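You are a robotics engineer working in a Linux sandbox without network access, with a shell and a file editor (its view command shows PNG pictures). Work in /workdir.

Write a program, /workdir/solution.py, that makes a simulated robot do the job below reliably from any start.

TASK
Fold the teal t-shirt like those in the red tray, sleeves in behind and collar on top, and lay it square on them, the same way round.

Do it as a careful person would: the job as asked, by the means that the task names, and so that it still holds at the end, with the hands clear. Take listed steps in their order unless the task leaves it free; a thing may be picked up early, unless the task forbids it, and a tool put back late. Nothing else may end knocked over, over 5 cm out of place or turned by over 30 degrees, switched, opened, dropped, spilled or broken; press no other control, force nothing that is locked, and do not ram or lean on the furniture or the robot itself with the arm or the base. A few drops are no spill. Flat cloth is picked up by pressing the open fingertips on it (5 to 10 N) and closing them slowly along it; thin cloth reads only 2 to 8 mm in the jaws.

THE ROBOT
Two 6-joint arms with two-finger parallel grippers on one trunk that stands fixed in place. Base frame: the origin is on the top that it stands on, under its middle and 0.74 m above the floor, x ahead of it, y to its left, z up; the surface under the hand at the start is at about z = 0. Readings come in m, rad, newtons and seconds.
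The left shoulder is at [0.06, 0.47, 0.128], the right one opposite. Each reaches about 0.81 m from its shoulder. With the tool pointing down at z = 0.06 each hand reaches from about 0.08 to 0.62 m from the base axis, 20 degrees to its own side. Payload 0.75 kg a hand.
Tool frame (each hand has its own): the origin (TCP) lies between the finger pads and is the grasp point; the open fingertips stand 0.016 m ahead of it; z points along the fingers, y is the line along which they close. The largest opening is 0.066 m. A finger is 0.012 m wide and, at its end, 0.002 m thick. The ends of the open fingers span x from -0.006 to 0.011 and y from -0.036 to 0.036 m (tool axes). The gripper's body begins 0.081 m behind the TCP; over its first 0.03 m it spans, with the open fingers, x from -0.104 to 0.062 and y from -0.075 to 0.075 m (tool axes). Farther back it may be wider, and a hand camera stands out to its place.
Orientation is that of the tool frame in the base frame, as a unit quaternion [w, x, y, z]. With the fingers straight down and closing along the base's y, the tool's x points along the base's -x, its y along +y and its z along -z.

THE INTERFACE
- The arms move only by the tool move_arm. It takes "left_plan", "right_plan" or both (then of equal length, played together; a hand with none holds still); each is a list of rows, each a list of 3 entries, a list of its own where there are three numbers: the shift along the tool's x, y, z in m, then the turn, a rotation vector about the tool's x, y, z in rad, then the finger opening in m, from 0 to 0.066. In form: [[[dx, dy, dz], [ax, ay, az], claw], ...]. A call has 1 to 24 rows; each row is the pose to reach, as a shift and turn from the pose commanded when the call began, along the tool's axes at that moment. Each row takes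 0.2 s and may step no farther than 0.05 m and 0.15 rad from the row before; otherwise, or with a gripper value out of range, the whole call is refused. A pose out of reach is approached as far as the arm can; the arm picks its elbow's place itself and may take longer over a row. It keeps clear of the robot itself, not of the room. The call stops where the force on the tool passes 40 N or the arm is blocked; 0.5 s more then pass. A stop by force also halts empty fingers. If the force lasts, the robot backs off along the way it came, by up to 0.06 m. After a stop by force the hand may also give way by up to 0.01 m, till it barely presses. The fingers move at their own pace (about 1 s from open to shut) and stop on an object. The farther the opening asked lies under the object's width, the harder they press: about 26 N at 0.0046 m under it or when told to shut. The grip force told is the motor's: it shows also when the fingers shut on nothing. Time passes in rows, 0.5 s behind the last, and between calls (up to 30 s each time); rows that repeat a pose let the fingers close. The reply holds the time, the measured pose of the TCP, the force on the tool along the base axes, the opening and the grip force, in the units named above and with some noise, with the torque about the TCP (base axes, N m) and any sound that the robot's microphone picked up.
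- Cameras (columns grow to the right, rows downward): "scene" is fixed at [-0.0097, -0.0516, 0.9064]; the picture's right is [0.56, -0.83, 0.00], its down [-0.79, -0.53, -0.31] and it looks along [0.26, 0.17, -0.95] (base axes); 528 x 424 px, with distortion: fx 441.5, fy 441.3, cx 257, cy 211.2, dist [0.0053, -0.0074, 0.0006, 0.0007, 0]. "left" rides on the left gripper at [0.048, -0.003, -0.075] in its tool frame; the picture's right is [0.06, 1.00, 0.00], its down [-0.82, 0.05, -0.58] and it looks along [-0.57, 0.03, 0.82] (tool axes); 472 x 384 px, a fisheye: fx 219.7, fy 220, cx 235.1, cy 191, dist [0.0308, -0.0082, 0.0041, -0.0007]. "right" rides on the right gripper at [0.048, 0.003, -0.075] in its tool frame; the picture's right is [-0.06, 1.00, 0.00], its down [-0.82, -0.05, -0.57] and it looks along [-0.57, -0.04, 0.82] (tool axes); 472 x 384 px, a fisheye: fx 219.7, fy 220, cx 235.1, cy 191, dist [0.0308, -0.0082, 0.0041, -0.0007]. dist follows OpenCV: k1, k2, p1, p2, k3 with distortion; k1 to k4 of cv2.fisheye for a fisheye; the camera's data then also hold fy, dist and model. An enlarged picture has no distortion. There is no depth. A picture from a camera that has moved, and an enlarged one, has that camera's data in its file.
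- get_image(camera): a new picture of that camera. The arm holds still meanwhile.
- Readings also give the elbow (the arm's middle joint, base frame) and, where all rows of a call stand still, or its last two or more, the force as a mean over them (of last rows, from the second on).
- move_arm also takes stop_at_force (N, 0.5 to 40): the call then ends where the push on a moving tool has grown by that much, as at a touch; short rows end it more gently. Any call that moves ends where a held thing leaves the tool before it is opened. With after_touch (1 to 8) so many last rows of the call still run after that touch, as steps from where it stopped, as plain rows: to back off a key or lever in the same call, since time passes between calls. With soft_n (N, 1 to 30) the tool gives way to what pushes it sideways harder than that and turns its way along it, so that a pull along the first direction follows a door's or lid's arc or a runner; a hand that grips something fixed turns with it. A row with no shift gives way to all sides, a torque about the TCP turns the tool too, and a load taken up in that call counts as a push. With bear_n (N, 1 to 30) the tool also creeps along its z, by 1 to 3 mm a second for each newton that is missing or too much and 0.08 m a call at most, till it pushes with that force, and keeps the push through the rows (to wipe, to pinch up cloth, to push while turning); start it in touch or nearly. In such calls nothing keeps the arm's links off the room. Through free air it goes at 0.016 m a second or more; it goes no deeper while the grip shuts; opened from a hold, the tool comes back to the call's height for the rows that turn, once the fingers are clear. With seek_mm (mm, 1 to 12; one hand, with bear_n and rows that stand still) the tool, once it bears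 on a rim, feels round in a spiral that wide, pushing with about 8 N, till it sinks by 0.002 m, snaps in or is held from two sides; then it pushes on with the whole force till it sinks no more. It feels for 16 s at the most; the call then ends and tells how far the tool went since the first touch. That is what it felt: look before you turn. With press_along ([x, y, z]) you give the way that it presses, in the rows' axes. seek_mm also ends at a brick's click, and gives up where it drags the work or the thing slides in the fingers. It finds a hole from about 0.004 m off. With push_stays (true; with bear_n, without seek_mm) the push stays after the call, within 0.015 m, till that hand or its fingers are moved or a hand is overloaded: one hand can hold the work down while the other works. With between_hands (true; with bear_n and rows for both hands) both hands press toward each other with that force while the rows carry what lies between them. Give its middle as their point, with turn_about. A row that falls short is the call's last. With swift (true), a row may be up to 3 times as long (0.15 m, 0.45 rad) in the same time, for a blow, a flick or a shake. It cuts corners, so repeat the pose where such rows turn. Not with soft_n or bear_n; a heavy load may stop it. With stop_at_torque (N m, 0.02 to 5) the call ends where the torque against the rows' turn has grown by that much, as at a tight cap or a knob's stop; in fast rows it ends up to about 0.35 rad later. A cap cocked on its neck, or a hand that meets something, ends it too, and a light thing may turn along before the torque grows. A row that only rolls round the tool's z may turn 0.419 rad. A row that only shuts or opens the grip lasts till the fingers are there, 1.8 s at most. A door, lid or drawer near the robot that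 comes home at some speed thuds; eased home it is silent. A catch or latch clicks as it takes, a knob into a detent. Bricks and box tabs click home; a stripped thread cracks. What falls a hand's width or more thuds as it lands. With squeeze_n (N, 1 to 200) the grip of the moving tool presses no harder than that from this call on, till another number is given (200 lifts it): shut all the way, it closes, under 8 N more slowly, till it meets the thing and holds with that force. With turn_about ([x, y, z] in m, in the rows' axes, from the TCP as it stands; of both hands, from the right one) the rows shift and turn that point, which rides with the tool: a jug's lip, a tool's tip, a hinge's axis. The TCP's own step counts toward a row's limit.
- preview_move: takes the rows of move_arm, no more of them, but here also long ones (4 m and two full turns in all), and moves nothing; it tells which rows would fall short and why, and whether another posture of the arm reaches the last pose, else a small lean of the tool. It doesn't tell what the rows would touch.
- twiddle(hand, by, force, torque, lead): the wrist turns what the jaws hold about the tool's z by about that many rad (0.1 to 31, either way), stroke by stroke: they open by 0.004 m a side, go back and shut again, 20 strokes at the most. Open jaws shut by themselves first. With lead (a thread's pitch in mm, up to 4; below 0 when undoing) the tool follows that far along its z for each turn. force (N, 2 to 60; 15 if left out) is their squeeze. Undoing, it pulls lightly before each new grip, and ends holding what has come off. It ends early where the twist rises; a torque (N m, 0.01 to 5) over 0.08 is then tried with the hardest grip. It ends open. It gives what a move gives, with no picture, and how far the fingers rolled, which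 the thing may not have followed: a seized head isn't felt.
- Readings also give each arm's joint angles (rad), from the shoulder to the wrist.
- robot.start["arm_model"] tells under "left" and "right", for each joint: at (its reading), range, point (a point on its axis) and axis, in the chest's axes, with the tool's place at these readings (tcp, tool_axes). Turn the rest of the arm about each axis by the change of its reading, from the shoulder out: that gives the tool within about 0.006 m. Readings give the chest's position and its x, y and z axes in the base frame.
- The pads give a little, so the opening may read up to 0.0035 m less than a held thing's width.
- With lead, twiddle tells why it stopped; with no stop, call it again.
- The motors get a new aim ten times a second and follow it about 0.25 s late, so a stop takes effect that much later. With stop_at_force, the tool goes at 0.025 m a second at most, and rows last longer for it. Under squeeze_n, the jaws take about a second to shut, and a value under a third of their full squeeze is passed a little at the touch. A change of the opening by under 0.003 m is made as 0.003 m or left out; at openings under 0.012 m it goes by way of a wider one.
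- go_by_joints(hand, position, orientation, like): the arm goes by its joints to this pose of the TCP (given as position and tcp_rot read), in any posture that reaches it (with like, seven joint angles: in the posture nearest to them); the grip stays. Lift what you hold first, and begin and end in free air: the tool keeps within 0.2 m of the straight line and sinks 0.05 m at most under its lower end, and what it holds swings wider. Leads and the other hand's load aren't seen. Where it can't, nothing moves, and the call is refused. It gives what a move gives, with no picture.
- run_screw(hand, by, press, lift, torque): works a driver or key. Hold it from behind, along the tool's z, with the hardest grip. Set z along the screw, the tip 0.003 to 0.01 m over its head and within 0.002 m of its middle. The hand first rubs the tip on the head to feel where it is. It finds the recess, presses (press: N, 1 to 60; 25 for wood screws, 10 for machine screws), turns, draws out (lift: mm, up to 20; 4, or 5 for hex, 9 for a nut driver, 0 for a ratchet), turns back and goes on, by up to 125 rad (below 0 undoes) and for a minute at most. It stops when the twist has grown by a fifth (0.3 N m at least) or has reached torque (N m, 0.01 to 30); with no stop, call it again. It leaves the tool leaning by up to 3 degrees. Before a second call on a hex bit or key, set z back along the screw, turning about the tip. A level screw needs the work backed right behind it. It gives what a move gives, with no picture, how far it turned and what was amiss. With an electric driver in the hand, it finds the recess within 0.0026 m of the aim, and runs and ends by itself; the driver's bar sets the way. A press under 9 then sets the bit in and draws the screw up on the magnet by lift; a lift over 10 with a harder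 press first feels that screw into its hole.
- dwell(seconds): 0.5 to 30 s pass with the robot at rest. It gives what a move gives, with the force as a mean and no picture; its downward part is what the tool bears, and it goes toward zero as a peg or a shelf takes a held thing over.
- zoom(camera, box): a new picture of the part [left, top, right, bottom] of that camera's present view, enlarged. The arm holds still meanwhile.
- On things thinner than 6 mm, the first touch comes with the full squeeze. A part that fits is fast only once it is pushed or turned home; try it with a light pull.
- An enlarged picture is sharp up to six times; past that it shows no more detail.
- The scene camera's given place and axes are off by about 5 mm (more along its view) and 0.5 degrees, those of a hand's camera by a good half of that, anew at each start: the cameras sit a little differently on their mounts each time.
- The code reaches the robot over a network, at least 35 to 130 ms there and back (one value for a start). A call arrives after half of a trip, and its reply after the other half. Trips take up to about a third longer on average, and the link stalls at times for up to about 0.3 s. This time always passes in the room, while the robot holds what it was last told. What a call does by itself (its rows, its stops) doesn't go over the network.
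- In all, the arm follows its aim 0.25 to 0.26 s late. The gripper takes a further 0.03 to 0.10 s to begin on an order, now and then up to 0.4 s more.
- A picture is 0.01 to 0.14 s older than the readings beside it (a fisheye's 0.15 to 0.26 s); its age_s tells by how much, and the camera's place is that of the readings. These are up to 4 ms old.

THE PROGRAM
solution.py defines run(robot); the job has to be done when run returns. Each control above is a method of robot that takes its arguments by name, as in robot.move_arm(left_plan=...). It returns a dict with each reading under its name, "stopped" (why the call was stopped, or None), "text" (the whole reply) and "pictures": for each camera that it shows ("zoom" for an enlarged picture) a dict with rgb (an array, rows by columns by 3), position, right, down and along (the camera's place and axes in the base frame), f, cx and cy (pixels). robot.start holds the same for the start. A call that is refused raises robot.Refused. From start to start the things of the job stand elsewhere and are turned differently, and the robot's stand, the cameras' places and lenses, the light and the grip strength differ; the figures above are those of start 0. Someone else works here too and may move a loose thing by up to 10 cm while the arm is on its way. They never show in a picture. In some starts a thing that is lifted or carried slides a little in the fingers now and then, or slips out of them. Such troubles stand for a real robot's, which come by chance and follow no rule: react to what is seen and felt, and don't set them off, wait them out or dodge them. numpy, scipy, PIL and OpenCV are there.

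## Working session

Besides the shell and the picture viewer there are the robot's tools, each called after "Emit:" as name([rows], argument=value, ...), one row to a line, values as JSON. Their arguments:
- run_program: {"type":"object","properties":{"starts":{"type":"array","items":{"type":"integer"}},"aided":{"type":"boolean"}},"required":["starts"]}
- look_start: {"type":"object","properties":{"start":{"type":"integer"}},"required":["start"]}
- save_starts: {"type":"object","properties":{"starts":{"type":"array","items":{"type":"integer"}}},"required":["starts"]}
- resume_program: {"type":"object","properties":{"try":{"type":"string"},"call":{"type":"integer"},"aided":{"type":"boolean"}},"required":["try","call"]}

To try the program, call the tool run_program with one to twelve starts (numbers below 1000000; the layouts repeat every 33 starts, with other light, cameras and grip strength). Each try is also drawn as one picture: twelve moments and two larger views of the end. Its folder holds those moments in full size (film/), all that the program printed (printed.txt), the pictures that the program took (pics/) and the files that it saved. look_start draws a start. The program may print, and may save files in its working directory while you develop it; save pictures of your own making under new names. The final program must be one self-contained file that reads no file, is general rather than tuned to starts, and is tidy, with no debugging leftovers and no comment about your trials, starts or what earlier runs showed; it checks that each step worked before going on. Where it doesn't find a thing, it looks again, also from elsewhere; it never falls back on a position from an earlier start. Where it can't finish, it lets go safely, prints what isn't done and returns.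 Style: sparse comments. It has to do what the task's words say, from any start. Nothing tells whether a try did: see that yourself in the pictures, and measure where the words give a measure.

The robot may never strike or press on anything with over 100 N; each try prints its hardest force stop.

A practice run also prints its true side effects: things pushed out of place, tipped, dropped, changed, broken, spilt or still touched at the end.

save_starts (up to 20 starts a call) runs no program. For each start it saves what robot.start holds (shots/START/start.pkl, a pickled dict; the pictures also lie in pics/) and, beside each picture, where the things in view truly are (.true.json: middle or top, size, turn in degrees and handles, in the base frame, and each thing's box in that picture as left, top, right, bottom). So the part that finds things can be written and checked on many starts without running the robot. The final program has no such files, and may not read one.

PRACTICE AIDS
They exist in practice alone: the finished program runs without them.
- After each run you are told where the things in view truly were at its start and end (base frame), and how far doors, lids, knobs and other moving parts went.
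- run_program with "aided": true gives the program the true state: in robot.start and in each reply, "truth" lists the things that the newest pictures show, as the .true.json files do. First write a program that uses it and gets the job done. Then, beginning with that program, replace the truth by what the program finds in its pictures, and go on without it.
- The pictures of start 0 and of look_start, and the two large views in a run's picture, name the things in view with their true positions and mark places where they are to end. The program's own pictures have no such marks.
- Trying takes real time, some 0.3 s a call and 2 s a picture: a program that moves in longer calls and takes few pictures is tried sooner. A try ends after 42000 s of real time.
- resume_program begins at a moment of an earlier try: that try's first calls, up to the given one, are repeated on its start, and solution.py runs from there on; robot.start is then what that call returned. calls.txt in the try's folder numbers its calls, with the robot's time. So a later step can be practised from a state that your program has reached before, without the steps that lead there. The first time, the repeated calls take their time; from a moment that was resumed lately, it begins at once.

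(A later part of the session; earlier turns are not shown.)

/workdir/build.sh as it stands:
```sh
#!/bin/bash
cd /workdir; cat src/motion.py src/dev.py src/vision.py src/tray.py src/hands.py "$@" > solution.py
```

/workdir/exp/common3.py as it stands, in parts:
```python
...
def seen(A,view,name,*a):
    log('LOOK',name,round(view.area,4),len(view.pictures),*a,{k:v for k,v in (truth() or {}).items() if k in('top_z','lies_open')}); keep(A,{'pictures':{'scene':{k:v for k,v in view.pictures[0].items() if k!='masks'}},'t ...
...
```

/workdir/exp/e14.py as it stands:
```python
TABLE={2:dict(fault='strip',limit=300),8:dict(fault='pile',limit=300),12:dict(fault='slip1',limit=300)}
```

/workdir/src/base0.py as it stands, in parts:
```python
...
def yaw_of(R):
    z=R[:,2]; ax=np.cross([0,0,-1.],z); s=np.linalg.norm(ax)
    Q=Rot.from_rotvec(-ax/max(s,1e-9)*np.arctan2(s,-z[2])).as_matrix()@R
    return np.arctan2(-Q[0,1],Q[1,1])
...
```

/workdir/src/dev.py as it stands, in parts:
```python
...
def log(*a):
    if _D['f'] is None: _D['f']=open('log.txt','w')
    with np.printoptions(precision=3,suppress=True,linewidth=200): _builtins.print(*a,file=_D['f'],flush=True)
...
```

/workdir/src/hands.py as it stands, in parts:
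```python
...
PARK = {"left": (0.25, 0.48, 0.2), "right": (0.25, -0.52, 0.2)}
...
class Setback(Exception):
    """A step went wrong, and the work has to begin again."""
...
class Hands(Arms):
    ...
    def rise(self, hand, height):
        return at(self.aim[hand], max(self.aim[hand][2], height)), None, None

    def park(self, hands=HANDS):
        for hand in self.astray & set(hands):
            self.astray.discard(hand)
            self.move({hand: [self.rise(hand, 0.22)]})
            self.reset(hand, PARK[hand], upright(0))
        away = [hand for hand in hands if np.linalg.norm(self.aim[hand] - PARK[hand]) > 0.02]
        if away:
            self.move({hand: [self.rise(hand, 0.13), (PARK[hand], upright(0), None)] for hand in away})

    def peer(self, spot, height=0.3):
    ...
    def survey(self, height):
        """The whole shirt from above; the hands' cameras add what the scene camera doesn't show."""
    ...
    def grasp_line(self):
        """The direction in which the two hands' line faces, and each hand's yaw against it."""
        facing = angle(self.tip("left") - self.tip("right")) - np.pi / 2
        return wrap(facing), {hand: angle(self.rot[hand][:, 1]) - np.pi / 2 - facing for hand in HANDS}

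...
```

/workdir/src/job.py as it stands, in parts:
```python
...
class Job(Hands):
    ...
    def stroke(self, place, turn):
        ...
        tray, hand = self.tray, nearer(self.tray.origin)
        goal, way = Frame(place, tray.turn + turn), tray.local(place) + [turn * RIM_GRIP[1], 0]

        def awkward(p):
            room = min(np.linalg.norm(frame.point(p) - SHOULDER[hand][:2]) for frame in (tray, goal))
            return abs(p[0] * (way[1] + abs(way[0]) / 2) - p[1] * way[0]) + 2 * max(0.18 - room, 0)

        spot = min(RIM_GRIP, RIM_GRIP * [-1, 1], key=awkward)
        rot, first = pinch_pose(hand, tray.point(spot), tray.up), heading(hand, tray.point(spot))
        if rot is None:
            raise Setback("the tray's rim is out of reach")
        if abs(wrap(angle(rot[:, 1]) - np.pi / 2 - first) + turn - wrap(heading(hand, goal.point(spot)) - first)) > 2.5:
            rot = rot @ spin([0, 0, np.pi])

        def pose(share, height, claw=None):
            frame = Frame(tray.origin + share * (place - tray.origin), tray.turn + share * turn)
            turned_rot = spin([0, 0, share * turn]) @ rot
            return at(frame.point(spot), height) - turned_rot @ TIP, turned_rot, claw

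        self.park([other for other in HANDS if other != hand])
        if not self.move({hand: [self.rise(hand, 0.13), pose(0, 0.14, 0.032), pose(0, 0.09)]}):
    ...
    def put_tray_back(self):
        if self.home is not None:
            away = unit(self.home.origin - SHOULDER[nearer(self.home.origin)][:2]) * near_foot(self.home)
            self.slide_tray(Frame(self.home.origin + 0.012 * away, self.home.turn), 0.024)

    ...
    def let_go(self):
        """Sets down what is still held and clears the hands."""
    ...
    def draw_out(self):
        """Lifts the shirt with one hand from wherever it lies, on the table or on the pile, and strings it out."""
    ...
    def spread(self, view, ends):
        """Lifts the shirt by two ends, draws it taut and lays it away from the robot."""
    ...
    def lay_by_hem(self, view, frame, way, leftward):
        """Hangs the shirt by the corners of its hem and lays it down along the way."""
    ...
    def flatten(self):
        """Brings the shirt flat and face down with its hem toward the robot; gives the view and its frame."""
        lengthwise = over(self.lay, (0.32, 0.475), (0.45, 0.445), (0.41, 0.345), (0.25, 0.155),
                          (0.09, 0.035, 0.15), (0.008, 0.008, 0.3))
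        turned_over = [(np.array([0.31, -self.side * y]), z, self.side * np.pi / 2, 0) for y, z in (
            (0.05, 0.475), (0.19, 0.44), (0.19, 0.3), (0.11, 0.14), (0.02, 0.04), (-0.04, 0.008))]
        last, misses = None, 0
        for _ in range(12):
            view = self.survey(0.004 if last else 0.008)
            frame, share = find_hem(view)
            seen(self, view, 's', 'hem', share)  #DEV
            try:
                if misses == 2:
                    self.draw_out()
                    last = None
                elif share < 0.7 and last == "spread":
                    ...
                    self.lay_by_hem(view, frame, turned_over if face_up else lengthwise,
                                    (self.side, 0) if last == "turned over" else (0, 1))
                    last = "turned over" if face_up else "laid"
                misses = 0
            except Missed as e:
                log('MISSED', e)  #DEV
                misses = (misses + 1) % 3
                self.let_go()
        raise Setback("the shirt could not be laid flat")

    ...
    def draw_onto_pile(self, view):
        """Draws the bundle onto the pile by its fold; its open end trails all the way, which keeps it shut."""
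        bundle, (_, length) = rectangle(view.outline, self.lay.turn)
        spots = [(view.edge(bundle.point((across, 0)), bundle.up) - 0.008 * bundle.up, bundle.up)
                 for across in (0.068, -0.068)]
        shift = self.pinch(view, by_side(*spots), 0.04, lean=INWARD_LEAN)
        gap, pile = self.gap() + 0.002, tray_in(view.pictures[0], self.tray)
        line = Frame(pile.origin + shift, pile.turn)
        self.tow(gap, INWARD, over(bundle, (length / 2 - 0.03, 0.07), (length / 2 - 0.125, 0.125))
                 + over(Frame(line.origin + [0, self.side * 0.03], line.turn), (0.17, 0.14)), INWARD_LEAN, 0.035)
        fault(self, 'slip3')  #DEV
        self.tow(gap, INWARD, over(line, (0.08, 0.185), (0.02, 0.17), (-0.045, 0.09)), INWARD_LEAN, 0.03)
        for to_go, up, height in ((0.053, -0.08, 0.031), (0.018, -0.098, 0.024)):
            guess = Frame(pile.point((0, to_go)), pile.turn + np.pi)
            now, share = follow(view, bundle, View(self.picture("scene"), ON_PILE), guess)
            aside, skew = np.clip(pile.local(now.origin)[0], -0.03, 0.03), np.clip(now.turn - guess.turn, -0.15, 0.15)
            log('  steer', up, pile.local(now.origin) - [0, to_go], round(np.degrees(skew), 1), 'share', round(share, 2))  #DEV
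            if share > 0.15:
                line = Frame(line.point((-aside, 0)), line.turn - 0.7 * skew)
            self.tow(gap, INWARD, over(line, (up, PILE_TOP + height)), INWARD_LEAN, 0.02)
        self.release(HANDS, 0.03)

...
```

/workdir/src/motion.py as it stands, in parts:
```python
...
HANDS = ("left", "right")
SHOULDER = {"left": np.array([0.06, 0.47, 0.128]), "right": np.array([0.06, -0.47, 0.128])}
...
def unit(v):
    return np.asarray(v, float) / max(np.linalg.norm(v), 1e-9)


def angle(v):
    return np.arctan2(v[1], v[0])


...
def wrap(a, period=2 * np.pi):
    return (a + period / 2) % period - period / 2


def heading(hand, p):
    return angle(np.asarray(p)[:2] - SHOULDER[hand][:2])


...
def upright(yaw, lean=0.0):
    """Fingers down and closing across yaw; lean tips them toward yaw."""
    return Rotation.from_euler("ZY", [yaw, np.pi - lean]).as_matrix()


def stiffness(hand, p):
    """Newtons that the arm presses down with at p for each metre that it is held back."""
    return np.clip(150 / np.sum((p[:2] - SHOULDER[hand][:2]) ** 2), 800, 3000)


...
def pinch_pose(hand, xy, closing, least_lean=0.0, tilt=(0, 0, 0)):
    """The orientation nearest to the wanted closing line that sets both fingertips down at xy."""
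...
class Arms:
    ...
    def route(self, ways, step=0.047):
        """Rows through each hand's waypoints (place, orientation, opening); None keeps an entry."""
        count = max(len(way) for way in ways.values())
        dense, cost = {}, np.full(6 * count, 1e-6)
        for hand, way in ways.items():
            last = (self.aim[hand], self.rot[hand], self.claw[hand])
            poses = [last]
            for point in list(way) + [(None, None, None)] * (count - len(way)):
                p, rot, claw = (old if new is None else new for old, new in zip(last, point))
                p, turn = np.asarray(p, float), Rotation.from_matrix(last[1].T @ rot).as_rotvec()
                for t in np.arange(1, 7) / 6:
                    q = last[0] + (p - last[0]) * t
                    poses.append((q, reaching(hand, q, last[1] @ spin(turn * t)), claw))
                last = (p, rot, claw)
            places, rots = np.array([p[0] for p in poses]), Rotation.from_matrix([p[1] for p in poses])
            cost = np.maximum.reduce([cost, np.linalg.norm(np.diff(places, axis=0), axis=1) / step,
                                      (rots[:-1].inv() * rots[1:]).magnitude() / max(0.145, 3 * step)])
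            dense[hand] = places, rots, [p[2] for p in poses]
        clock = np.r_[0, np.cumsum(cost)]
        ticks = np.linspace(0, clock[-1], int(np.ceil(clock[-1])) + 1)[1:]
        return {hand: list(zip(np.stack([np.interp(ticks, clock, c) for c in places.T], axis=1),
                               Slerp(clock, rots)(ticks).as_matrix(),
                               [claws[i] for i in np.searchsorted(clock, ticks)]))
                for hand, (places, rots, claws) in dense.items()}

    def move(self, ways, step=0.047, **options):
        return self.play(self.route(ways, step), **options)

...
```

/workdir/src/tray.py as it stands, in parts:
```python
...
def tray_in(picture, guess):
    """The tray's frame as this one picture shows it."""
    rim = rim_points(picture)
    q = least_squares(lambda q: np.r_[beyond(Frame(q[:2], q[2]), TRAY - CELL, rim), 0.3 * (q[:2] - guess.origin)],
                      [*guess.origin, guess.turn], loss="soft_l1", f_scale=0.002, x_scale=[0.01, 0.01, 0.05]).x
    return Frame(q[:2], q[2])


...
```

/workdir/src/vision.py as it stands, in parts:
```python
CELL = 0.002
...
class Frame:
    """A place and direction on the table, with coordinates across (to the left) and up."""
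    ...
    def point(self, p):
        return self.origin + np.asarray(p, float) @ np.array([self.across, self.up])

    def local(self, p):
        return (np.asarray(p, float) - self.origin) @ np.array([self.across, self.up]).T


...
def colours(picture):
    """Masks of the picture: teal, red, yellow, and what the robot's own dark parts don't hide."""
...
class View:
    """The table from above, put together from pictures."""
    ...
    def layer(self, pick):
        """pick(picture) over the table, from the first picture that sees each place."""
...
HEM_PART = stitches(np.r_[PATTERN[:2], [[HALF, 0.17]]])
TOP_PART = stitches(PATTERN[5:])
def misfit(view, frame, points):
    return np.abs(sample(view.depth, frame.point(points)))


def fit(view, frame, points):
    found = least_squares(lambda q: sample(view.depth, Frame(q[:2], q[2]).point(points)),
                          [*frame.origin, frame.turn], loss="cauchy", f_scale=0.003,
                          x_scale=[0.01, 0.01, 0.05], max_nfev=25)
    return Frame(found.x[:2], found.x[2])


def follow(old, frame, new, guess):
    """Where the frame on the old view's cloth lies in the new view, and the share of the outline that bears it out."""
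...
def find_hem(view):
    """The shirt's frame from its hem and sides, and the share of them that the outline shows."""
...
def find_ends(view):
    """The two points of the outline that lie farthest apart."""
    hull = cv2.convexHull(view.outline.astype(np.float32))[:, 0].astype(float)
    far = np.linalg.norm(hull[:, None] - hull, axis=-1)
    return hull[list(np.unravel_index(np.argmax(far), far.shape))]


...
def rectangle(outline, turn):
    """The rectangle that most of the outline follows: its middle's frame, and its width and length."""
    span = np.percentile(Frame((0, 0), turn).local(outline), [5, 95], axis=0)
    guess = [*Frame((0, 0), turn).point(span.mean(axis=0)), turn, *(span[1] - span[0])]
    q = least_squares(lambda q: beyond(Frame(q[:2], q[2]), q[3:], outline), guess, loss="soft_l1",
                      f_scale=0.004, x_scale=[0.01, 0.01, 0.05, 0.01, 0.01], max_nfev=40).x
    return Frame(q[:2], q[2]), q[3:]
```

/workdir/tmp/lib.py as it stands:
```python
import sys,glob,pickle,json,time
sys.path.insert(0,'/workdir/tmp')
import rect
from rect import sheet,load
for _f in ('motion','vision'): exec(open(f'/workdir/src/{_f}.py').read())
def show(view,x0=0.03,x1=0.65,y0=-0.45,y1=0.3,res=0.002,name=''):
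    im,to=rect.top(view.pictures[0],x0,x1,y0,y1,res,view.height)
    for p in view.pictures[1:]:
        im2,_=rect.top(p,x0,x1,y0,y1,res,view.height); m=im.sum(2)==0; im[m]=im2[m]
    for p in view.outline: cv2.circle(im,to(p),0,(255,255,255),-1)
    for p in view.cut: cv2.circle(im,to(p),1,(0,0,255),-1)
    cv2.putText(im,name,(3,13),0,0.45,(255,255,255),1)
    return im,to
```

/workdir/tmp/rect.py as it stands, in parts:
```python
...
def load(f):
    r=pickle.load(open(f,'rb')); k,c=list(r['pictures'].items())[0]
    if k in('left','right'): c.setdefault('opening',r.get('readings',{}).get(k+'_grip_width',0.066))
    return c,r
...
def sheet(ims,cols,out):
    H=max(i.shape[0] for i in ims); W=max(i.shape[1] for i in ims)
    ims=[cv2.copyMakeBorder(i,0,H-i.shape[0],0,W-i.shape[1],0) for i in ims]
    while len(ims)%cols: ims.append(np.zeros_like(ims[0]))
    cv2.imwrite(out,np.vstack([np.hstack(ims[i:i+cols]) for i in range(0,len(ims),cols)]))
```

```bash
cd /workdir && for n in 7 0; do echo == $n; grep -vE "^  (pic|mv|tray|aim|got|edges)" /tmp/fk/$n/log.txt | cut -c1-200; done; grep -B8 -A8 "t=3[5-9]\." /tmp/fk/7/log.txt | cut -c1-200 | head -60; echo; grep -vE "^  (pic|mv|tray|aim|got|edges)" /tmp/fk/8/log.txt | cut -c1-200 | tail -40
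```

```text
== 7
layout 7 {}
  TRAY err [ 4.853 -1.044] 1.0 [0.186, -0.215, 0.007] -78.0
  rim [-0.08   0.142] [ 0.36 -0.26] 0.3 39 -0.0037564287070834534
  TRAY err [3.769 1.186] 1.0 [0.355055184482582, -0.2604362963769738, 0] -60.81126614607529
  rim [0.08  0.142] [ 0.36 -0.26] 1.15 35 -0.0030041620946676395
  TRAY err [3.86 3.72] 1.0 [0.3595426996088361, -0.2639244492751051, 0] 5.078880293969412
  rim [0.08  0.142] [ 0.36 -0.26] 1.15 40 -0.0010313829800451951
  TRAY err [-0.054  3.802] 1.1 [0.3618191570195358, -0.2650426025074437, 0] 70.96902673401408
  rim [-0.08   0.142] [ 0.34 -0.35] 0.39 38 0.0009661154221792395
  TRAY err [-1.678  3.214] 1.1 [0.3415086466635566, -0.3534902447343519, 0] 93.53109088906047
LOOK s 0.0273 1 hem 0.0 {'top_z': 0.111, 'lies_open': 0.21}
LOOK s 0.1045 1 hem 0.99560857 {'top_z': 0.111, 'lies_open': 0.21}
flat 0.124859616 sun 0.0 [0.149 0.085] -0.003483137348703014
LOOK s 0.1457 1 hem 0.99554473 {'top_z': 0.111, 'lies_open': 0.21}
flat 0.00075357547 sun 0.0007083984 [0.086 0.085] -0.0019669889310659867
LOOK s 0.0797 1 hem 0.9966226 {'top_z': 0.111, 'lies_open': 0.21}
flat 0.17531496 sun 0.0 [ 0.313 -0.045] 1.5702109374951068
LOOK s 0.146 1 hem 0.9945429 {'top_z': 0.111, 'lies_open': 0.21}
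flat 0.0010105286 sun 0.0 [0.082 0.085] 0.024881349979850437
  pull 1 [0.158 0.06 ] [0.042 0.06 ] [0.042 0.06 ] True
  pull -1 [0.158 0.06 ] [-0.042  0.06 ] [-0.042  0.06 ] True
LOOK f 0.1222 1 {'top_z': 0.111, 'lies_open': 0.21}
  pull 1 [0.226 0.3  ] [-0.026  0.31 ] [-0.026  0.31 ] True
  pull -1 [0.228 0.299] [0.028 0.309] [0.027 0.308] True
LOOK f 0.0776 1 {'top_z': 0.111, 'lies_open': 0.21}
drag tops [0.419 0.419] gap 0.1593277700378045 panel [-0.004  0.119] 0.0
LOOK folded 0.0445 1 bundle [0.272 0.085] 2.7 [0.189 0.232] 0.008 -0.012 0.0037 {'top_z': 0.111, 'lies_open': 0.21}
  TRAY err [-2.066  2.771] 1.1 [0.3415086466635566, -0.3534902447343519, 0] 93.53109088906047
  rim [-0.08   0.142] [ 0.36  -0.185] -0.11 39 7.144168761635816e-05
  TRAY err [-0.953  3.228] 1.0 [0.36175912533296545, -0.1879756445937233, 0] 87.41957943887778
LOOK bundle 0.0445 1 {'top_z': 0.111, 'lies_open': 0.21}
  steer -0.08 [-0.257  0.057] 8.6 share 0.31
  steer -0.098 [-0.074  0.071] 8.6 share 0.26
LOOK pile 0.043 3 INSPECT [0.001 0.004] 0.2 [0.185 0.227] off 0.005 out 0.002 {'top_z': 0.111, 'lies_open': 0.21}
  rim [-0.08   0.142] [ 0.36 -0.26] -1.15 40 0.00120955455375156
  TRAY err [2.627 4.343] 1.0 [0.35744306658923325, -0.26218891549106443, 0] 21.52943299883306
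  rim [-0.08   0.142] [ 0.36 -0.26] -1.15 36 -0.0007414544309383014
  TRAY err [ 5.232 -0.632] 1.0 [0.3549632370486852, -0.25937609632551867, 0] -44.360713441211615
  rim [-0.08   0.142] [ 0.196 -0.205] -0.67 29 -0.0007038289461057945
  TRAY err [ 2.579 -2.312] 1.0 [0.19262623111072888, -0.20164779552399686, 0] -82.5187384528126
== 0
layout 0 {}
  TRAY err [ 0.951 -3.68 ] 1.0 [0.16, -0.234, 0.007] -98.0
  rim [-0.08   0.142] [ 0.36 -0.26] -0.3 39 -0.0007854417389892288
  TRAY err [ 1.458 -4.399] 1.1 [0.36017944592928575, -0.25620335474347744, 0] -115.1887338539247
  rim [-0.08   0.142] [ 0.36 -0.26] -1.15 37 -0.002402721478853037
  TRAY err [-0.786 -2.21 ] 1.0 [0.3634199746671744, -0.25687233786434116, 0] -181.0788802939694
  rim [-0.08   0.142] [ 0.36 -0.26] -1.15 40 -0.001998372103336546
  TRAY err [-1.739  1.332] 1.1 [0.3623386396090632, -0.2598143958207026, 0] -246.9690267340141
  rim [-0.08   0.142] [ 0.34 -0.35] -0.5 38 0.0011710019259304622
  TRAY err [-1.228  2.667] 1.1 [0.3408843221976926, -0.3520048266650679, 0] -275.71383208746533
LOOK s 0.0274 1 hem 0.0 {'top_z': 0.111, 'lies_open': 0.21}
LOOK s 0.1035 1 hem 0.9966249 {'top_z': 0.111, 'lies_open': 0.21}
flat 0.12727617 sun 0.0 [0.151 0.085] -0.0020071552288642757
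LOOK s 0.1454 1 hem 0.99651235 {'top_z': 0.111, 'lies_open': 0.21}
flat 0.0008808357 sun 0.0006941797 [0.085 0.084] -0.001775056608100622
LOOK s 0.0794 1 hem 0.99504745 {'top_z': 0.111, 'lies_open': 0.21}
flat 0.175956 sun 0.0 [ 0.313 -0.045] 1.5724640637652547
LOOK s 0.1456 1 hem 0.9960792 {'top_z': 0.111, 'lies_open': 0.21}
flat 0.0008717471 sun 0.0 [0.081 0.084] 0.023865789960033534
  pull 1 [0.158 0.06 ] [0.042 0.06 ] [0.042 0.06 ] True
  pull -1 [0.159 0.06 ] [-0.041  0.06 ] [-0.041  0.06 ] True
LOOK f 0.1227 1 {'top_z': 0.111, 'lies_open': 0.21}
  pull 1 [0.227 0.299] [-0.027  0.309] [-0.027  0.309] True
  pull -1 [0.226 0.3  ] [0.026 0.31 ] [0.025 0.31 ] True
LOOK f 0.0785 1 {'top_z': 0.111, 'lies_open': 0.21}
drag tops [0.419 0.418] gap 0.15930991949270393 panel [-0.003  0.12 ] 0.010256050641667347
LOOK folded 0.0452 1 bundle [0.27  0.086] 2.3 [0.192 0.233] 0.008 -0.012 0.0037 {'top_z': 0.111, 'lies_open': 0.21}
  TRAY err [-0.908  2.914] 1.1 [0.3408843221976926, -0.3520048266650679, 0] -275.71383208746533
  rim [-0.08   0.142] [ 0.36  -0.185] 0.11 40 0.0009070316443219317
  TRAY err [-2.933  3.663] 1.1 [0.3612157313879373, -0.1877996226592954, 0] -269.55769928669366
LOOK bundle 0.0452 1 {'top_z': 0.111, 'lies_open': 0.21}
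  steer -0.08 [-0.265  0.034] 8.6 share 0.21
  steer -0.098 [-0.081  0.065] 6.4 share 0.26
LOOK pile 0.0424 1 INSPECT [0.002 0.004] 0.1 [0.184 0.226] off 0.004 out 0.002 {'top_z': 0.111, 'lies_open': 0.21}
  rim [0.08  0.142] [ 0.36 -0.26] 1.15 39 -0.001882180655399135
  TRAY err [-2.539 -0.954] 1.0 [0.3645420492282717, -0.25881899078130166, 0] -203.66755284664896
  rim [0.08  0.142] [ 0.36 -0.26] 1.15 37 -0.0009616042830422888
  TRAY err [ 1.29  -6.194] 1.1 [0.36016638268431844, -0.2572924077808607, 0] -137.77740640660426
  rim [0.08  0.142] [ 0.36 -0.26] 0.77 30 -0.004367421391234125
  TRAY err [ 3.467 -2.795] 1.0 [0.35474793184671805, -0.2564726020304905, 0] -93.43198416694383
  rim [-0.08   0.142] [ 0.166 -0.227] -0.11 40 -0.002836381271111993
  TRAY err [ 1.755 -4.839] 1.0 [0.16258166733590665, -0.22352776854772333, 0] -99.50833814626314
  TRAY err [3.769 1.186] 1.0 [0.355055184482582, -0.2604362963769738, 0] -60.81126614607529
  mv17 t=26.8 w=10 n=12  | r [0.439, -0.115, 0.106] e[0, 0, 0] r0 F[0, -1, 0] g32.0/0
  pic6 call18 right
  rim [0.08  0.142] [ 0.36 -0.26] 1.15 35 -0.0030041620946676395
  mv19 t=28.0 w=11 n=3  | r [0.438, -0.116, 0.017] e[0, 0, 0] r0 F[0, -1, 0] g32.0/0
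  mv20 t=28.8 w=11 n=1  | r [0.438, -0.116, 0.018] e[0, 0, 0] r0 F[0, -1, 0] g32.0/0
  mv21 t=31.6 w=11 n=1  | r [0.438, -0.116, 0.018] e[0, 0, 0] r0 F[0, -1, 0] g4.0/15
  mv22 t=34.0 w=11 n=9  | r [0.262, -0.129, 0.022] e[0, 0, 0] r0 F[0, -1, 0] g4.0/15
  mv23 t=36.8 w=11 n=1  | r [0.262, -0.129, 0.022] e[0, 0, 0] r0 F[0, -1, 0] g18.0/0
  mv24 t=37.8 w=11 n=2  | r [0.262, -0.129, 0.062] e[0, 0, 0] r0 F[0, -1, 0] g18.0/0
  mv25 t=43.0 w=11 n=23  | r [0.25, -0.52, 0.2] e[0, 0, 0] r0 F[0, -1, 0] g18.0/0
  pic7 call26 scene
  mv27 t=45.0 w=11 n=7  | r [0.343, -0.272, 0.35] e[0, 0, 0] r0 F[0, -1, 0] g66.0/0
  pic8 call28 right
  tray [ 0.363 -0.26 ] 96.1 [-0.05  -0.021 -0.026  0.    -0.154 -0.05   0.274 -0.119  0.081 -0.     0.154  0.097] [460, 229] 0.96
  TRAY err [3.86 3.72] 1.0 [0.3595426996088361, -0.2639244492751051, 0] 5.078880293969412
  mv29 t=47.0 w=11 n=7  | r [0.273, -0.127, 0.106] e[0, 0, 0] r0 F[0, -1, 0] g32.0/0
  pic9 call30 right

LOOK pile 0.0432 2 INSPECT [0.003 0.002] 0.0 [0.186 0.228] off 0.004 out 0.002 {'top_z': 0.111, 'lies_open': 0.2}
FAULT pile
SETBACK injected pile 197.4 None
  TRAY err [-4.136  2.826] 1.0 [0.3612516378922096, 0.18774845987551736, 0] 88.03740161070395
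  rim [0.08  0.142] [0.357 0.35 ] 0.02 40 -0.003168994929152444
  TRAY err [-2.851  3.285] 1.2 [0.361312135607485, 0.3472647047770536, 0] 89.28393367317422
LOOK s 0.0325 1 hem 0.44386464 {'top_z': 0.111, 'lies_open': 0.2}
MISSED the cloth lies on the tray
LOOK s 0.0325 1 hem 0.44386464 {'top_z': 0.111, 'lies_open': 0.2}
MISSED the cloth lies on the tray
LOOK s 0.0325 1 hem 0.44386464 {'top_z': 0.111, 'lies_open': 0.2}
LOOK s 0.0321 1 hem 0.79118246 {'top_z': 0.111, 'lies_open': 0.2}
flat 0.30489665 sun 0.0 [0.137 0.131] -0.5946970040642248
LOOK s 0.1677 2 hem 0.76549566 {'top_z': 0.111, 'lies_open': 0.2}
flat 0.032445554 sun 0.0 [ 0.053 -0.106] -0.02190131599729916
LOOK s 0.168 2 hem 0.76256144 {'top_z': 0.111, 'lies_open': 0.2}
flat 0.031962488 sun 0.0 [ 0.059 -0.083] -0.00042696835051208063
LOOK s 0.1674 2 hem 0.76679814 {'top_z': 0.111, 'lies_open': 0.2}
flat 0.031993106 sun 0.0 [ 0.059 -0.085] 2.8601891637269937e-05
LOOK s 0.1674 2 hem 0.76679814 {'top_z': 0.111, 'lies_open': 0.2}
flat 0.031993106 sun 0.0 [ 0.059 -0.085] 2.8601891637269937e-05
LOOK s 0.1674 2 hem 0.76679814 {'top_z': 0.111, 'lies_open': 0.2}
flat 0.031993106 sun 0.0 [ 0.059 -0.085] 2.8601891637269937e-05
LOOK s 0.1674 2 hem 0.76679814 {'top_z': 0.111, 'lies_open': 0.2}
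flat 0.031993106 sun 0.0 [ 0.059 -0.085] 2.8601891637269937e-05
LOOK s 0.1674 2 hem 0.76679814 {'top_z': 0.111, 'lies_open': 0.2}
flat 0.031993106 sun 0.0 [ 0.059 -0.085] 2.8601891637269937e-05
LOOK s 0.1674 2 hem 0.76679814 {'top_z': 0.111, 'lies_open': 0.2}
flat 0.031993106 sun 0.0 [ 0.059 -0.085] 2.8601891637269937e-05
SETBACK the shirt could not be laid flat 488.8000000000003 None
GAVE UP Traceback (most recent call last):
  File "/workdir/solution.py", line 1114, in run
    step()
    ~~~~^^
  File "/workdir/solution.py", line 1106, in fold_and_stack
    raise Setback("the shirt is not folded and stacked")
solution.Setback: the shirt is not folded and stacked

  rim [0.08  0.142] [0.412 0.31 ] 0.06 40 -0.0019006898660679505
  TRAY err [-1.454  3.819] 1.0 [0.4145650574076236, 0.3070448497255004, 0] 92.64482853791054
```

```bash
cd /workdir && python3 - <<'E'
def sub(f,a,b):
    s=open(f).read(); assert s.count(a)==1,(f,a,s.count(a)); open(f,'w').write(s.replace(a,b))
sub('src/motion.py','''def stiffness(hand, p):''','''def yaw_of(rot):
    return angle(rot[:, 1]) - np.pi / 2


def roll(hand, p, rot):
    """How far the wrist is rolled from its middle."""
    return wrap(yaw_of(rot) - heading(hand, p))


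def stiffness(hand, p):''')
sub('src/motion.py','''                for t in np.arange(1, 7) / 6:
''','''                swing = wrap(heading(hand, p) - heading(hand, last[0]))
                if abs(swing + roll(hand, p, rot) - roll(hand, *last[:2])) > np.pi and np.linalg.norm(turn) > 2:
                    turn -= 2 * np.pi * unit(turn)
                for t in np.arange(1, 7) / 6:
''')
sub('src/hands.py','''        away = [hand for hand in hands if np.linalg.norm(self.aim[hand] - PARK[hand]) > 0.02]
        if away:
            self.move({hand: [self.rise(hand, 0.13), (PARK[hand], upright(0), None)] for hand in away})
''','''        ways = {}
        for hand in hands:
            if np.linalg.norm(self.aim[hand] - PARK[hand]) > 0.02:
                # A stretched arm sheds its lean early, or its wrist would pass through the straight.
                stretched = np.linalg.norm(self.aim[hand][:2] - SHOULDER[hand][:2]) > 0.6
                ways[hand] = [(self.rise(hand, 0.13)[0], upright(yaw_of(self.rot[hand])) if stretched else None, None),
                              (PARK[hand], upright(0), None)]
        if ways:
            self.move(ways)
''')
sub('src/hands.py','''{hand: angle(self.rot[hand][:, 1]) - np.pi / 2 - facing for hand in HANDS}''','''{hand: yaw_of(self.rot[hand]) - facing for hand in HANDS}''')
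sub('src/job.py','''        rot, first = pinch_pose(hand, tray.point(spot), tray.up), heading(hand, tray.point(spot))
''','''        rot = pinch_pose(hand, tray.point(spot), tray.up)
''')
sub('src/job.py','''        if abs(wrap(angle(rot[:, 1]) - np.pi / 2 - first) + turn - wrap(heading(hand, goal.point(spot)) - first)) > 2.5:
''','''        swing = wrap(heading(hand, goal.point(spot)) - heading(hand, tray.point(spot)))
        if abs(roll(hand, tray.point(spot), rot) + turn - swing) > 2.5:
''')
sub('src/job.py','< 0.295','< 0.31')
sub('src/job.py','self.home.origin + 0.012 * away, self.home.turn), 0.024)','self.home.origin + 0.015 * away, self.home.turn), 0.023)')
s=open('src/job.py').read()
a=s.index("        last, misses = None, 0\n"); b=s.index('        raise Setback("the shirt could not be laid flat")')
s=s[:a]+'''        done, misses = ["heaped"], 0
        for _ in range(12):
            view = self.survey(0.008 if done[-1] == "heaped" else 0.004)
            frame, share = find_hem(view)
            seen(self, view, 's', 'hem', share, done)  #DEV
            if share > 0.7:
                whole = fit(view, frame, np.r_[HEM_PART, TOP_PART])
                flat = np.percentile(misfit(view, whole, TOP_PART), 70) < 0.012 and whole.up @ self.lay.up > 0.97
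                motif = view.layer(lambda picture: colours(picture)["yellow"])[view.depth > 0.03].sum() * CELL ** 2
                log('flat', np.percentile(misfit(view, whole, TOP_PART), 70), 'sun', motif, whole.origin, whole.turn)  #DEV
                face_up = flat and motif > 0.0004
                if flat and not face_up and np.linalg.norm(whole.origin - self.lay.origin) < 0.04:
                    return view, whole
            try:
                if misses == 2:
                    self.draw_out()
                    done.append("heaped")
                elif share > 0.7 and done[-3:] != ["laid"] * 3:
                    self.lay_by_hem(view, frame, turned_over if face_up else lengthwise,
                                    (self.side, 0) if done[-1] == "turned over" else (0, 1))
                    done.append("turned over" if face_up else "laid")
                else:
                    # After a spread, what hung lowest is a corner of the shirt.
                    low = view.outline[np.argmin(view.outline @ self.lay.up)]
                    far = view.outline[np.argmax(np.linalg.norm(view.outline - low, axis=1))]
                    self.spread(view, (low, far) if done[-1] == "spread" else find_ends(view))
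                    done.append("spread")
                misses = 0
            except Missed as e:
                log('MISSED', e)  #DEV
                misses = (misses + 1) % 3
                self.let_go()
'''+s[b:]
open('src/job.py','w').write(s)
E
cat > tmp/t_steer.py <<'E'
exec(open('/workdir/tmp/lib.py').read()); log=lambda *a:None
exec(open('/workdir/src/tray.py').read())
ims=[]
for d in sorted(glob.glob('/workdir/runs/'+sys.argv[1])):
    b=glob.glob(f'{d}/r*_Vbundle.pkl')
    if not b: continue
    b=sorted(b)[-1]; c,r=load(b); v=View(c,.012); fr,(w,l)=rectangle(v.outline,0); tr=[t for t in r['truth'] if 'tray' in t['name']][0]
    pile=tray_in(c,Frame(tr['centre'][:2],np.radians(tr['yaw']+90)))
    ims.append(show(v,x0=.1,x1=.55,y0=fr.origin[1]-.17,y1=fr.origin[1]+.17,res=.0013,name=d[-3:])[0])
    n=int(b.split('/')[-1][1:4])
    for lag,f in zip((.053,.018,0),[f for f in sorted(glob.glob(f'{d}/r*_scene.pkl')) if int(f.split('/')[-1][1:4])>n][:3]):
        s=View(load(f)[0],.062); g,share=follow(v,fr,s,Frame(pile.point((0,lag)),pile.turn+np.pi)); q=[pile.local(g.origin)[0],wrap(g.turn-pile.turn,np.pi),pile.local(g.origin)[1]-lag]; y=pile.origin[1]
        im,to=show(s,x0=.1,x1=.55,y0=y-.17,y1=y+.17,res=.0013,name=f'{1000*q[0]:.0f} {np.degrees(q[1]):.1f} u{1000*q[2]:.0f} s{share:.2f}')
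        for p in g.point(fr.local(v.outline))[::2]: cv2.circle(im,to(p),1,(0,255,0),-1)
        cv2.polylines(im,[np.array([to(pile.point(np.array(s)*[.0945,.1145])) for s in([1,1],[1,-1],[-1,-1],[-1,1])])],True,(255,0,255),1); ims.append(im)
sheet(ims,8 if len(ims)>16 else 4,'/workdir/tmp/v.png')
E
rm -f tmp/v.png; python3 tmp/t_steer.py '019_*'
```

```text
(no output)
```

View /workdir/tmp/v.png

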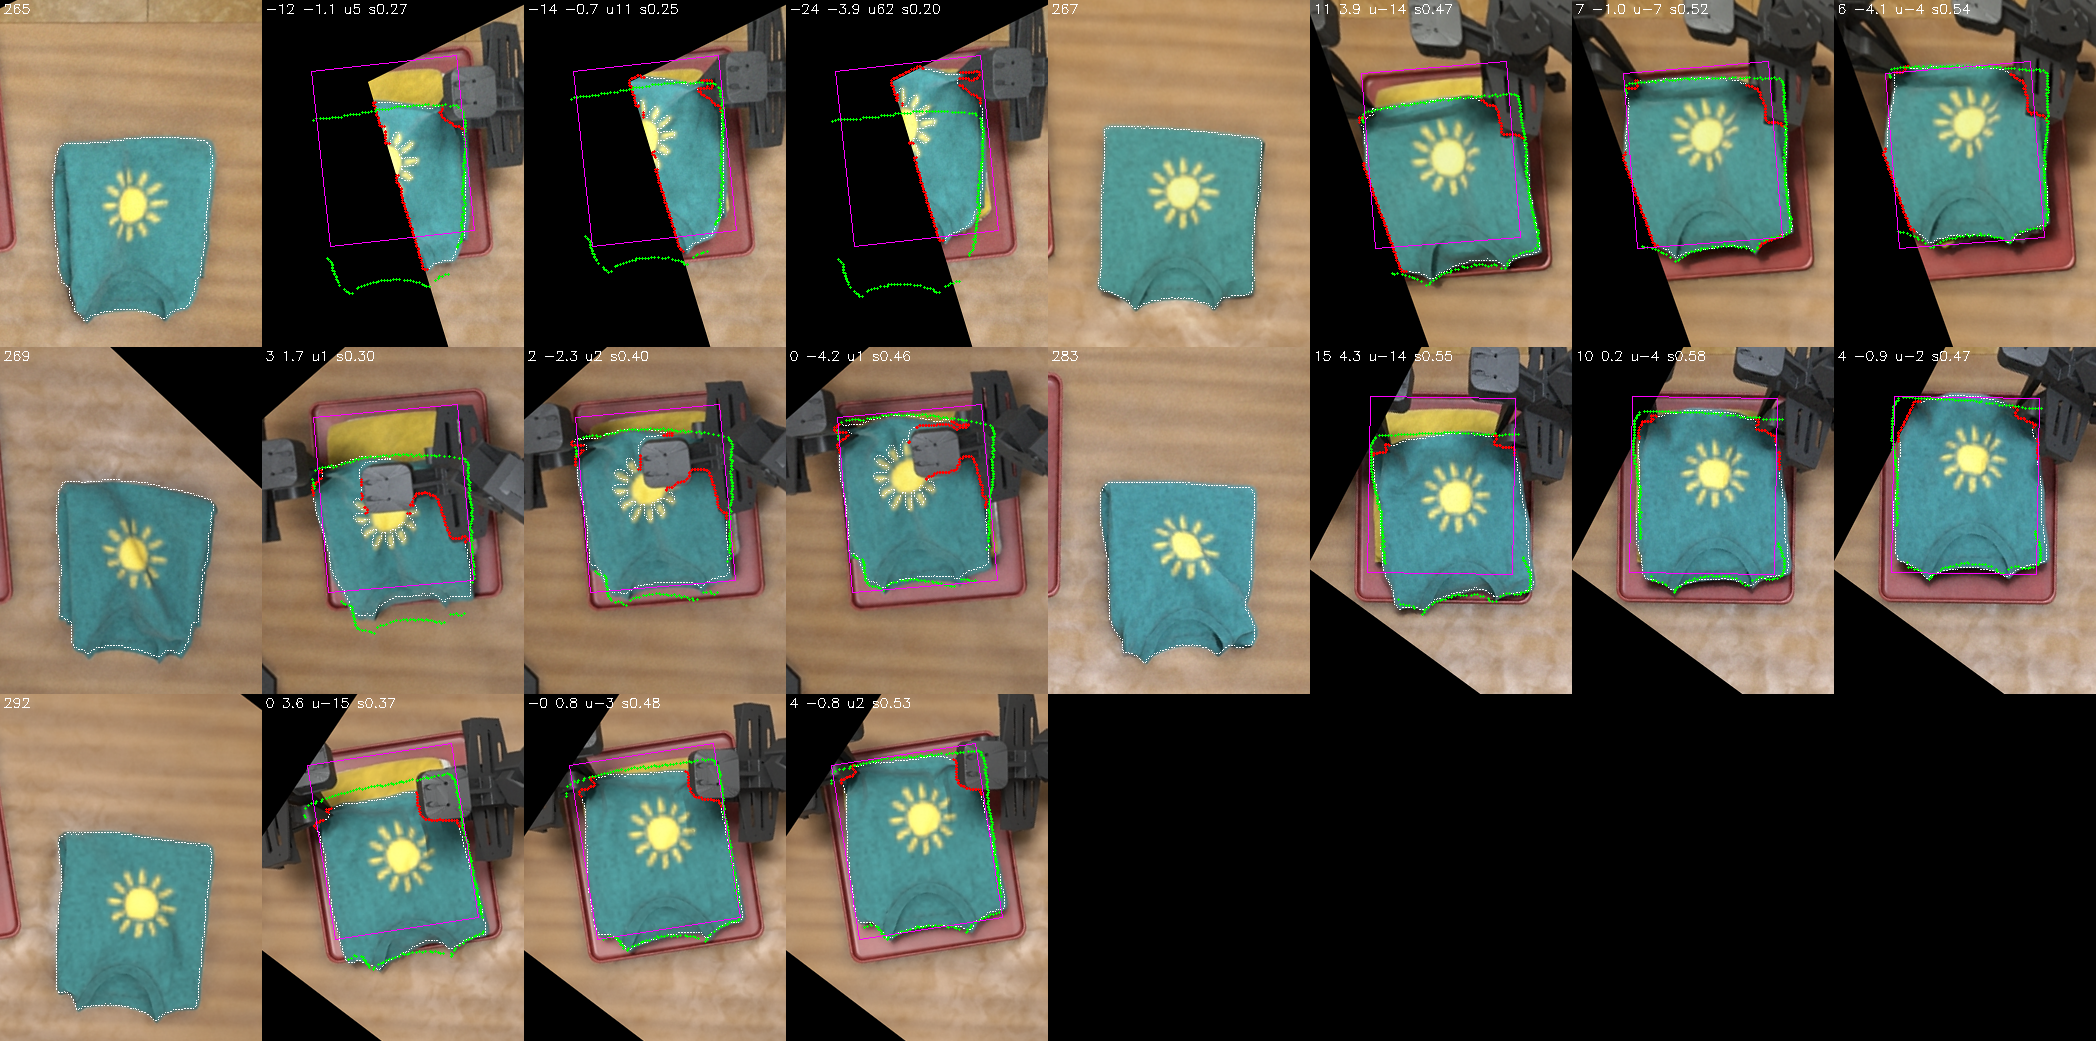

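```bash
cd /workdir && python3 - <<'E'
def sub(f,a,b):
    s=open(f).read(); assert s.count(a)==1,(f,a,s.count(a)); open(f,'w').write(s.replace(a,b))
sub('src/job.py','''            if share > 0.15:
                line = Frame(line.point((-aside, 0)), line.turn - 0.7 * skew)
''','''            trust = np.clip((share - 0.2) / 0.15, 0, 1) * (np.linalg.norm(now.origin - guess.origin) < 0.06)
            line = Frame(line.point((-trust * aside, 0)), line.turn - 0.7 * trust * skew)
''')
E
./build.sh src/job.py exp/common3.py exp/e14.py && (python3 tmp/fake.py 0 7 15 1 & python3 tmp/fake.py 2 12 26 28; wait); grep -E "rim" /tmp/fk/7/log.txt; mkdir -p old/src020; cp src/*.py old/src020/
```

```text
Setback: injected strip
2 ok 319 short: [] 0 roll (np.float64(1.41), 'left', [0.15, -0.04, 0.12], 181) bend (np.float64(0.32), 'right', [0.17, -0.17, 0.04], 246)
Setback: injected slip1
12 ok 255 short: [] 0 roll (np.float64(1.41), 'left', [0.15, -0.04, 0.12], 117) bend (np.float64(0.33), 'right', [0.17, -0.16, 0.04], 178)
26 ok 238 short: [] 0 roll (np.float64(1.39), 'left', [0.15, -0.02, 0.05], 88) bend (np.float64(0.31), 'right', [0.18, -0.17, 0.04], 163)
28 ok 217 short: [] 0 roll (np.float64(2.19), 'left', [0.34, 0.51, 0.11], 210) bend (np.float64(0.33), 'right', [0.17, -0.16, 0.04], 138)
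0 ok 382 short: [] 0 roll (np.float64(2.87), 'right', [0.17, 0.17, 0.44], 135) bend (np.float64(0.35), 'left', [0.17, 0.17, 0.04], 254)
7 ok 394 short: [] 0 roll (np.float64(2.87), 'right', [0.17, 0.17, 0.44], 140) bend (np.float64(0.35), 'left', [0.17, 0.16, 0.04], 259)
15 ok 388 short: [] 0 roll (np.float64(2.87), 'right', [0.17, 0.17, 0.44], 139) bend (np.float64(0.34), 'left', [0.17, 0.17, 0.04], 256)
1 ok 222 short: [] 0 roll (np.float64(1.41), 'left', [0.14, -0.04, 0.12], 86) bend (np.float64(0.32), 'right', [0.17, -0.17, 0.04], 150)
  rim [-0.08   0.142] [ 0.36 -0.26] 0.3 39 -0.0037564287070834534
  rim [0.08  0.142] [ 0.36 -0.26] 1.15 35 -0.0030041620946676395
  rim [0.08  0.142] [ 0.36 -0.26] 1.15 40 -0.001031390015233738
  rim [-0.08   0.142] [ 0.34 -0.35] 0.39 38 0.0009661117460039725
  rim [-0.08   0.142] [ 0.36  -0.185] -0.11 39 7.144127995961647e-05
  rim [-0.08   0.142] [ 0.36 -0.26] -1.15 40 0.0012095506567039865
  rim [-0.08   0.142] [ 0.36 -0.26] -1.15 36 -0.0007414748351521477
  rim [-0.08   0.142] [ 0.36 -0.26] -0.67 29 -0.0007038359114503734
  rim [-0.08   0.142] [ 0.198 -0.203] 0.11 39 -0.0030412335682977465
```

Emit:
run_program(starts=[297,304,312,299,305,309], aided=true)

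```text
start 297: the program ran to its end; ended at 1273 s after 817 calls; force stops 0; side effects: none; picture: runs/020_start297/film.png
truly, at the start (base frame, m): teal t-shirt middle [0.205, 0.037, 0.032], its own corners (two of the hem, then the upper outer ends) [[0.126, 0.032, 0.001], [0.198, 0.041, 0.001], [0.255, -0.061, 0.001], [0.149, 0.114, 0.001]], the middle of its top edge [0.289, 0.015, 0.005], 21% lying open; folded yellow t-shirt middle [0.162, -0.238, 0.035], turned -97.0 degrees; folded white t-shirt middle [0.161, -0.24, 0.014], turned -99.0 degrees; red linen tray middle [0.16, -0.234, 0.007], turned -98.0 degrees
truly, at the end (base frame, m): teal t-shirt middle [0.318, 0.087, 0.005], its own corners (two of the hem, then the upper outer ends) [[0.094, 0.241, 0.013], [0.087, -0.059, 0.003], [0.378, -0.062, 0.01], [0.406, 0.247, 0.008]], the middle of its top edge [0.515, 0.077, 0.002], 90% lying open; folded yellow t-shirt middle [0.15, -0.22, 0.035], turned -97.0 degrees; folded white t-shirt middle [0.156, -0.227, 0.014], turned -99.0 degrees; red linen tray middle [0.157, -0.223, 0.007], turned -98.0 degrees
Setback: the shirt could not be laid flat
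Setback: the shirt could not be laid flat
Setback: the cloth slipped or an arm was stopped
Setback: the cloth slipped or an arm was stopped
Setback: the shirt could not be laid flat
Not done: the shirt is not folded and stacked

start 304: the program ran to its end; ended at 971 s after 648 calls; force stops 0; side effects: none; picture: runs/020_start304/film.png
truly, at the start (base frame, m): teal t-shirt middle [0.22, 0.065, 0.032], its own corners (two of the hem, then the upper outer ends) [[0.146, 0.093, 0.001], [0.216, 0.071, 0.001], [0.226, -0.045, 0.001], [0.201, 0.158, 0.001]], the middle of its top edge [0.288, 0.011, 0.005], 21% lying open; folded yellow t-shirt middle [0.189, -0.217, 0.035], turned -77.0 degrees; folded white t-shirt middle [0.188, -0.208, 0.014], turned -79.0 degrees; red linen tray middle [0.186, -0.215, 0.007], turned -78.0 degrees
truly, at the end (base frame, m): teal t-shirt middle [0.191, -0.202, 0.06], its own corners (two of the hem, then the upper outer ends) [[0.258, -0.129, 0.051], [0.28, -0.215, 0.06], [0.184, -0.291, 0.057], [0.149, -0.124, 0.058]], the middle of its top edge [0.305, -0.191, 0.05], 29% lying open; folded yellow t-shirt middle [0.196, -0.205, 0.035], turned -77.0 degrees; folded white t-shirt middle [0.196, -0.195, 0.014], turned -80.0 degrees; red linen tray middle [0.198, -0.203, 0.007], turned -79.0 degrees
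Setback: the tray could not be slid into place

start 312: the program ran to its end; ended at 623 s after 389 calls; force stops 0; side effects: pile tray was pushed out of place; picture: runs/020_start312/film.png
truly, at the start (base frame, m): teal t-shirt middle [0.225, 0.056, 0.032], its own corners (two of the hem, then the upper outer ends) [[0.146, 0.062, 0.001], [0.219, 0.06, 0.001], [0.261, -0.049, 0.001], [0.182, 0.14, 0.001]], the middle of its top edge [0.305, 0.022, 0.005], 21% lying open; folded yellow t-shirt middle [0.185, -0.22, 0.035], turned -78.0 degrees; folded white t-shirt middle [0.184, -0.21, 0.014], turned -80.0 degrees; red linen tray middle [0.182, -0.217, 0.007], turned -79.0 degrees
truly, at the end (base frame, m): teal t-shirt middle [0.357, -0.276, 0.058], its own corners (two of the hem, then the upper outer ends) [[0.416, -0.199, 0.056], [0.449, -0.267, 0.059], [0.392, -0.347, 0.061], [0.306, -0.215, 0.068]], the middle of its top edge [0.468, -0.233, 0.045], 30% lying open; folded yellow t-shirt middle [0.362, -0.283, 0.035], turned -67.0 degrees; folded white t-shirt middle [0.361, -0.281, 0.014], turned -70.0 degrees; red linen tray middle [0.366, -0.275, 0.007], turned -75.0 degrees
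Setback: the shirt could not be laid flat
Not done: the red tray was not found

start 299: the program ran to its end; ended at 419 s after 278 calls; force stops 0; side effects: none; picture: runs/020_start299/film.png
truly, at the start (base frame, m): teal t-shirt middle [0.281, -0.073, 0.032], its own corners (two of the hem, then the upper outer ends) [[0.36, -0.076, 0.001], [0.287, -0.077, 0.001], [0.242, 0.03, 0.001], [0.328, -0.155, 0.001]], the middle of its top edge [0.2, -0.042, 0.005], 21% lying open; folded yellow t-shirt middle [0.313, 0.336, 0.035], turned 81.0 degrees; folded white t-shirt middle [0.315, 0.338, 0.014], turned 78.0 degrees; red linen tray middle [0.316, 0.333, 0.007], turned 80.0 degrees
truly, at the end (base frame, m): teal t-shirt middle [0.379, -0.073, 0.011], its own corners (two of the hem, then the upper outer ends) [[0.362, -0.254, 0.004], [0.407, -0.248, 0.01], [0.31, 0.006, 0.001], [0.23, -0.047, 0.001]], the middle of its top edge [0.425, 0.118, 0.027], 48% lying open; folded yellow t-shirt middle [0.313, 0.336, 0.035], turned 81.0 degrees; folded white t-shirt middle [0.315, 0.338, 0.014], turned 78.0 degrees; red linen tray middle [0.316, 0.333, 0.007], turned 80.0 degrees
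Setback: injected strip
Setback: the shirt could not be laid flat
Not done: the shirt is not folded and stacked

start 305: the program ran to its end; ended at 609 s after 381 calls; force stops 0; side effects: none; picture: runs/020_start305/film.png
truly, at the start (base frame, m): teal t-shirt middle [0.415, 0.014, 0.032], its own corners (two of the hem, then the upper outer ends) [[0.486, 0.05, 0.001], [0.423, 0.014, 0.001], [0.331, 0.085, 0.001], [0.496, -0.035, 0.001]], the middle of its top edge [0.329, 0.002, 0.005], 20% lying open; folded yellow t-shirt middle [0.41, 0.31, 0.035], turned 93.0 degrees; folded white t-shirt middle [0.41, 0.305, 0.014], turned 91.0 degrees; red linen tray middle [0.413, 0.307, 0.007], turned 92.0 degrees
truly, at the end (base frame, m): teal t-shirt middle [0.433, 0.294, 0.057], its own corners (two of the hem, then the upper outer ends) [[0.36, 0.295, 0.054], [0.417, 0.413, 0.056], [0.442, 0.349, 0.062], [0.434, 0.259, 0.055]], the middle of its top edge [0.315, 0.321, 0.046], 32% lying open; folded yellow t-shirt middle [0.429, 0.298, 0.035], turned 86.0 degrees; red linen tray middle [0.421, 0.3, 0.007], turned 87.0 degrees; folded white t-shirt middle [0.43, 0.298, 0.014], turned 84.0 degrees
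Setback: the shirt could not be laid flat
Setback: injected pile
Not done: the shirt is not folded and stacked

start 309: the program ran to its end; ended at 231 s after 165 calls; force stops 0; side effects: none; picture: runs/020_start309/film.png
truly, at the start (base frame, m): teal t-shirt middle [0.357, -0.087, 0.032], its own corners (two of the hem, then the upper outer ends) [[0.429, -0.053, 0.001], [0.364, -0.088, 0.001], [0.274, -0.013, 0.001], [0.436, -0.138, 0.001]], the middle of its top edge [0.27, -0.097, 0.005], 20% lying open; folded yellow t-shirt middle [0.408, 0.234, 0.035], turned 95.0 degrees; folded white t-shirt middle [0.408, 0.228, 0.014], turned 92.0 degrees; red linen tray middle [0.411, 0.231, 0.007], turned 94.0 degrees
truly, at the end (base frame, m): teal t-shirt middle [0.416, 0.207, 0.058], its own corners (two of the hem, then the upper outer ends) [[0.33, 0.152, 0.062], [0.339, 0.252, 0.054], [0.393, 0.262, 0.054], [0.434, 0.16, 0.059]], the middle of its top edge [0.298, 0.209, 0.047], 31% lying open; folded yellow t-shirt middle [0.405, 0.222, 0.035], turned 92.0 degrees; folded white t-shirt middle [0.406, 0.218, 0.014], turned 89.0 degrees; red linen tray middle [0.408, 0.219, 0.007], turned 91.0 degrees
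Setback: injected slip1
```

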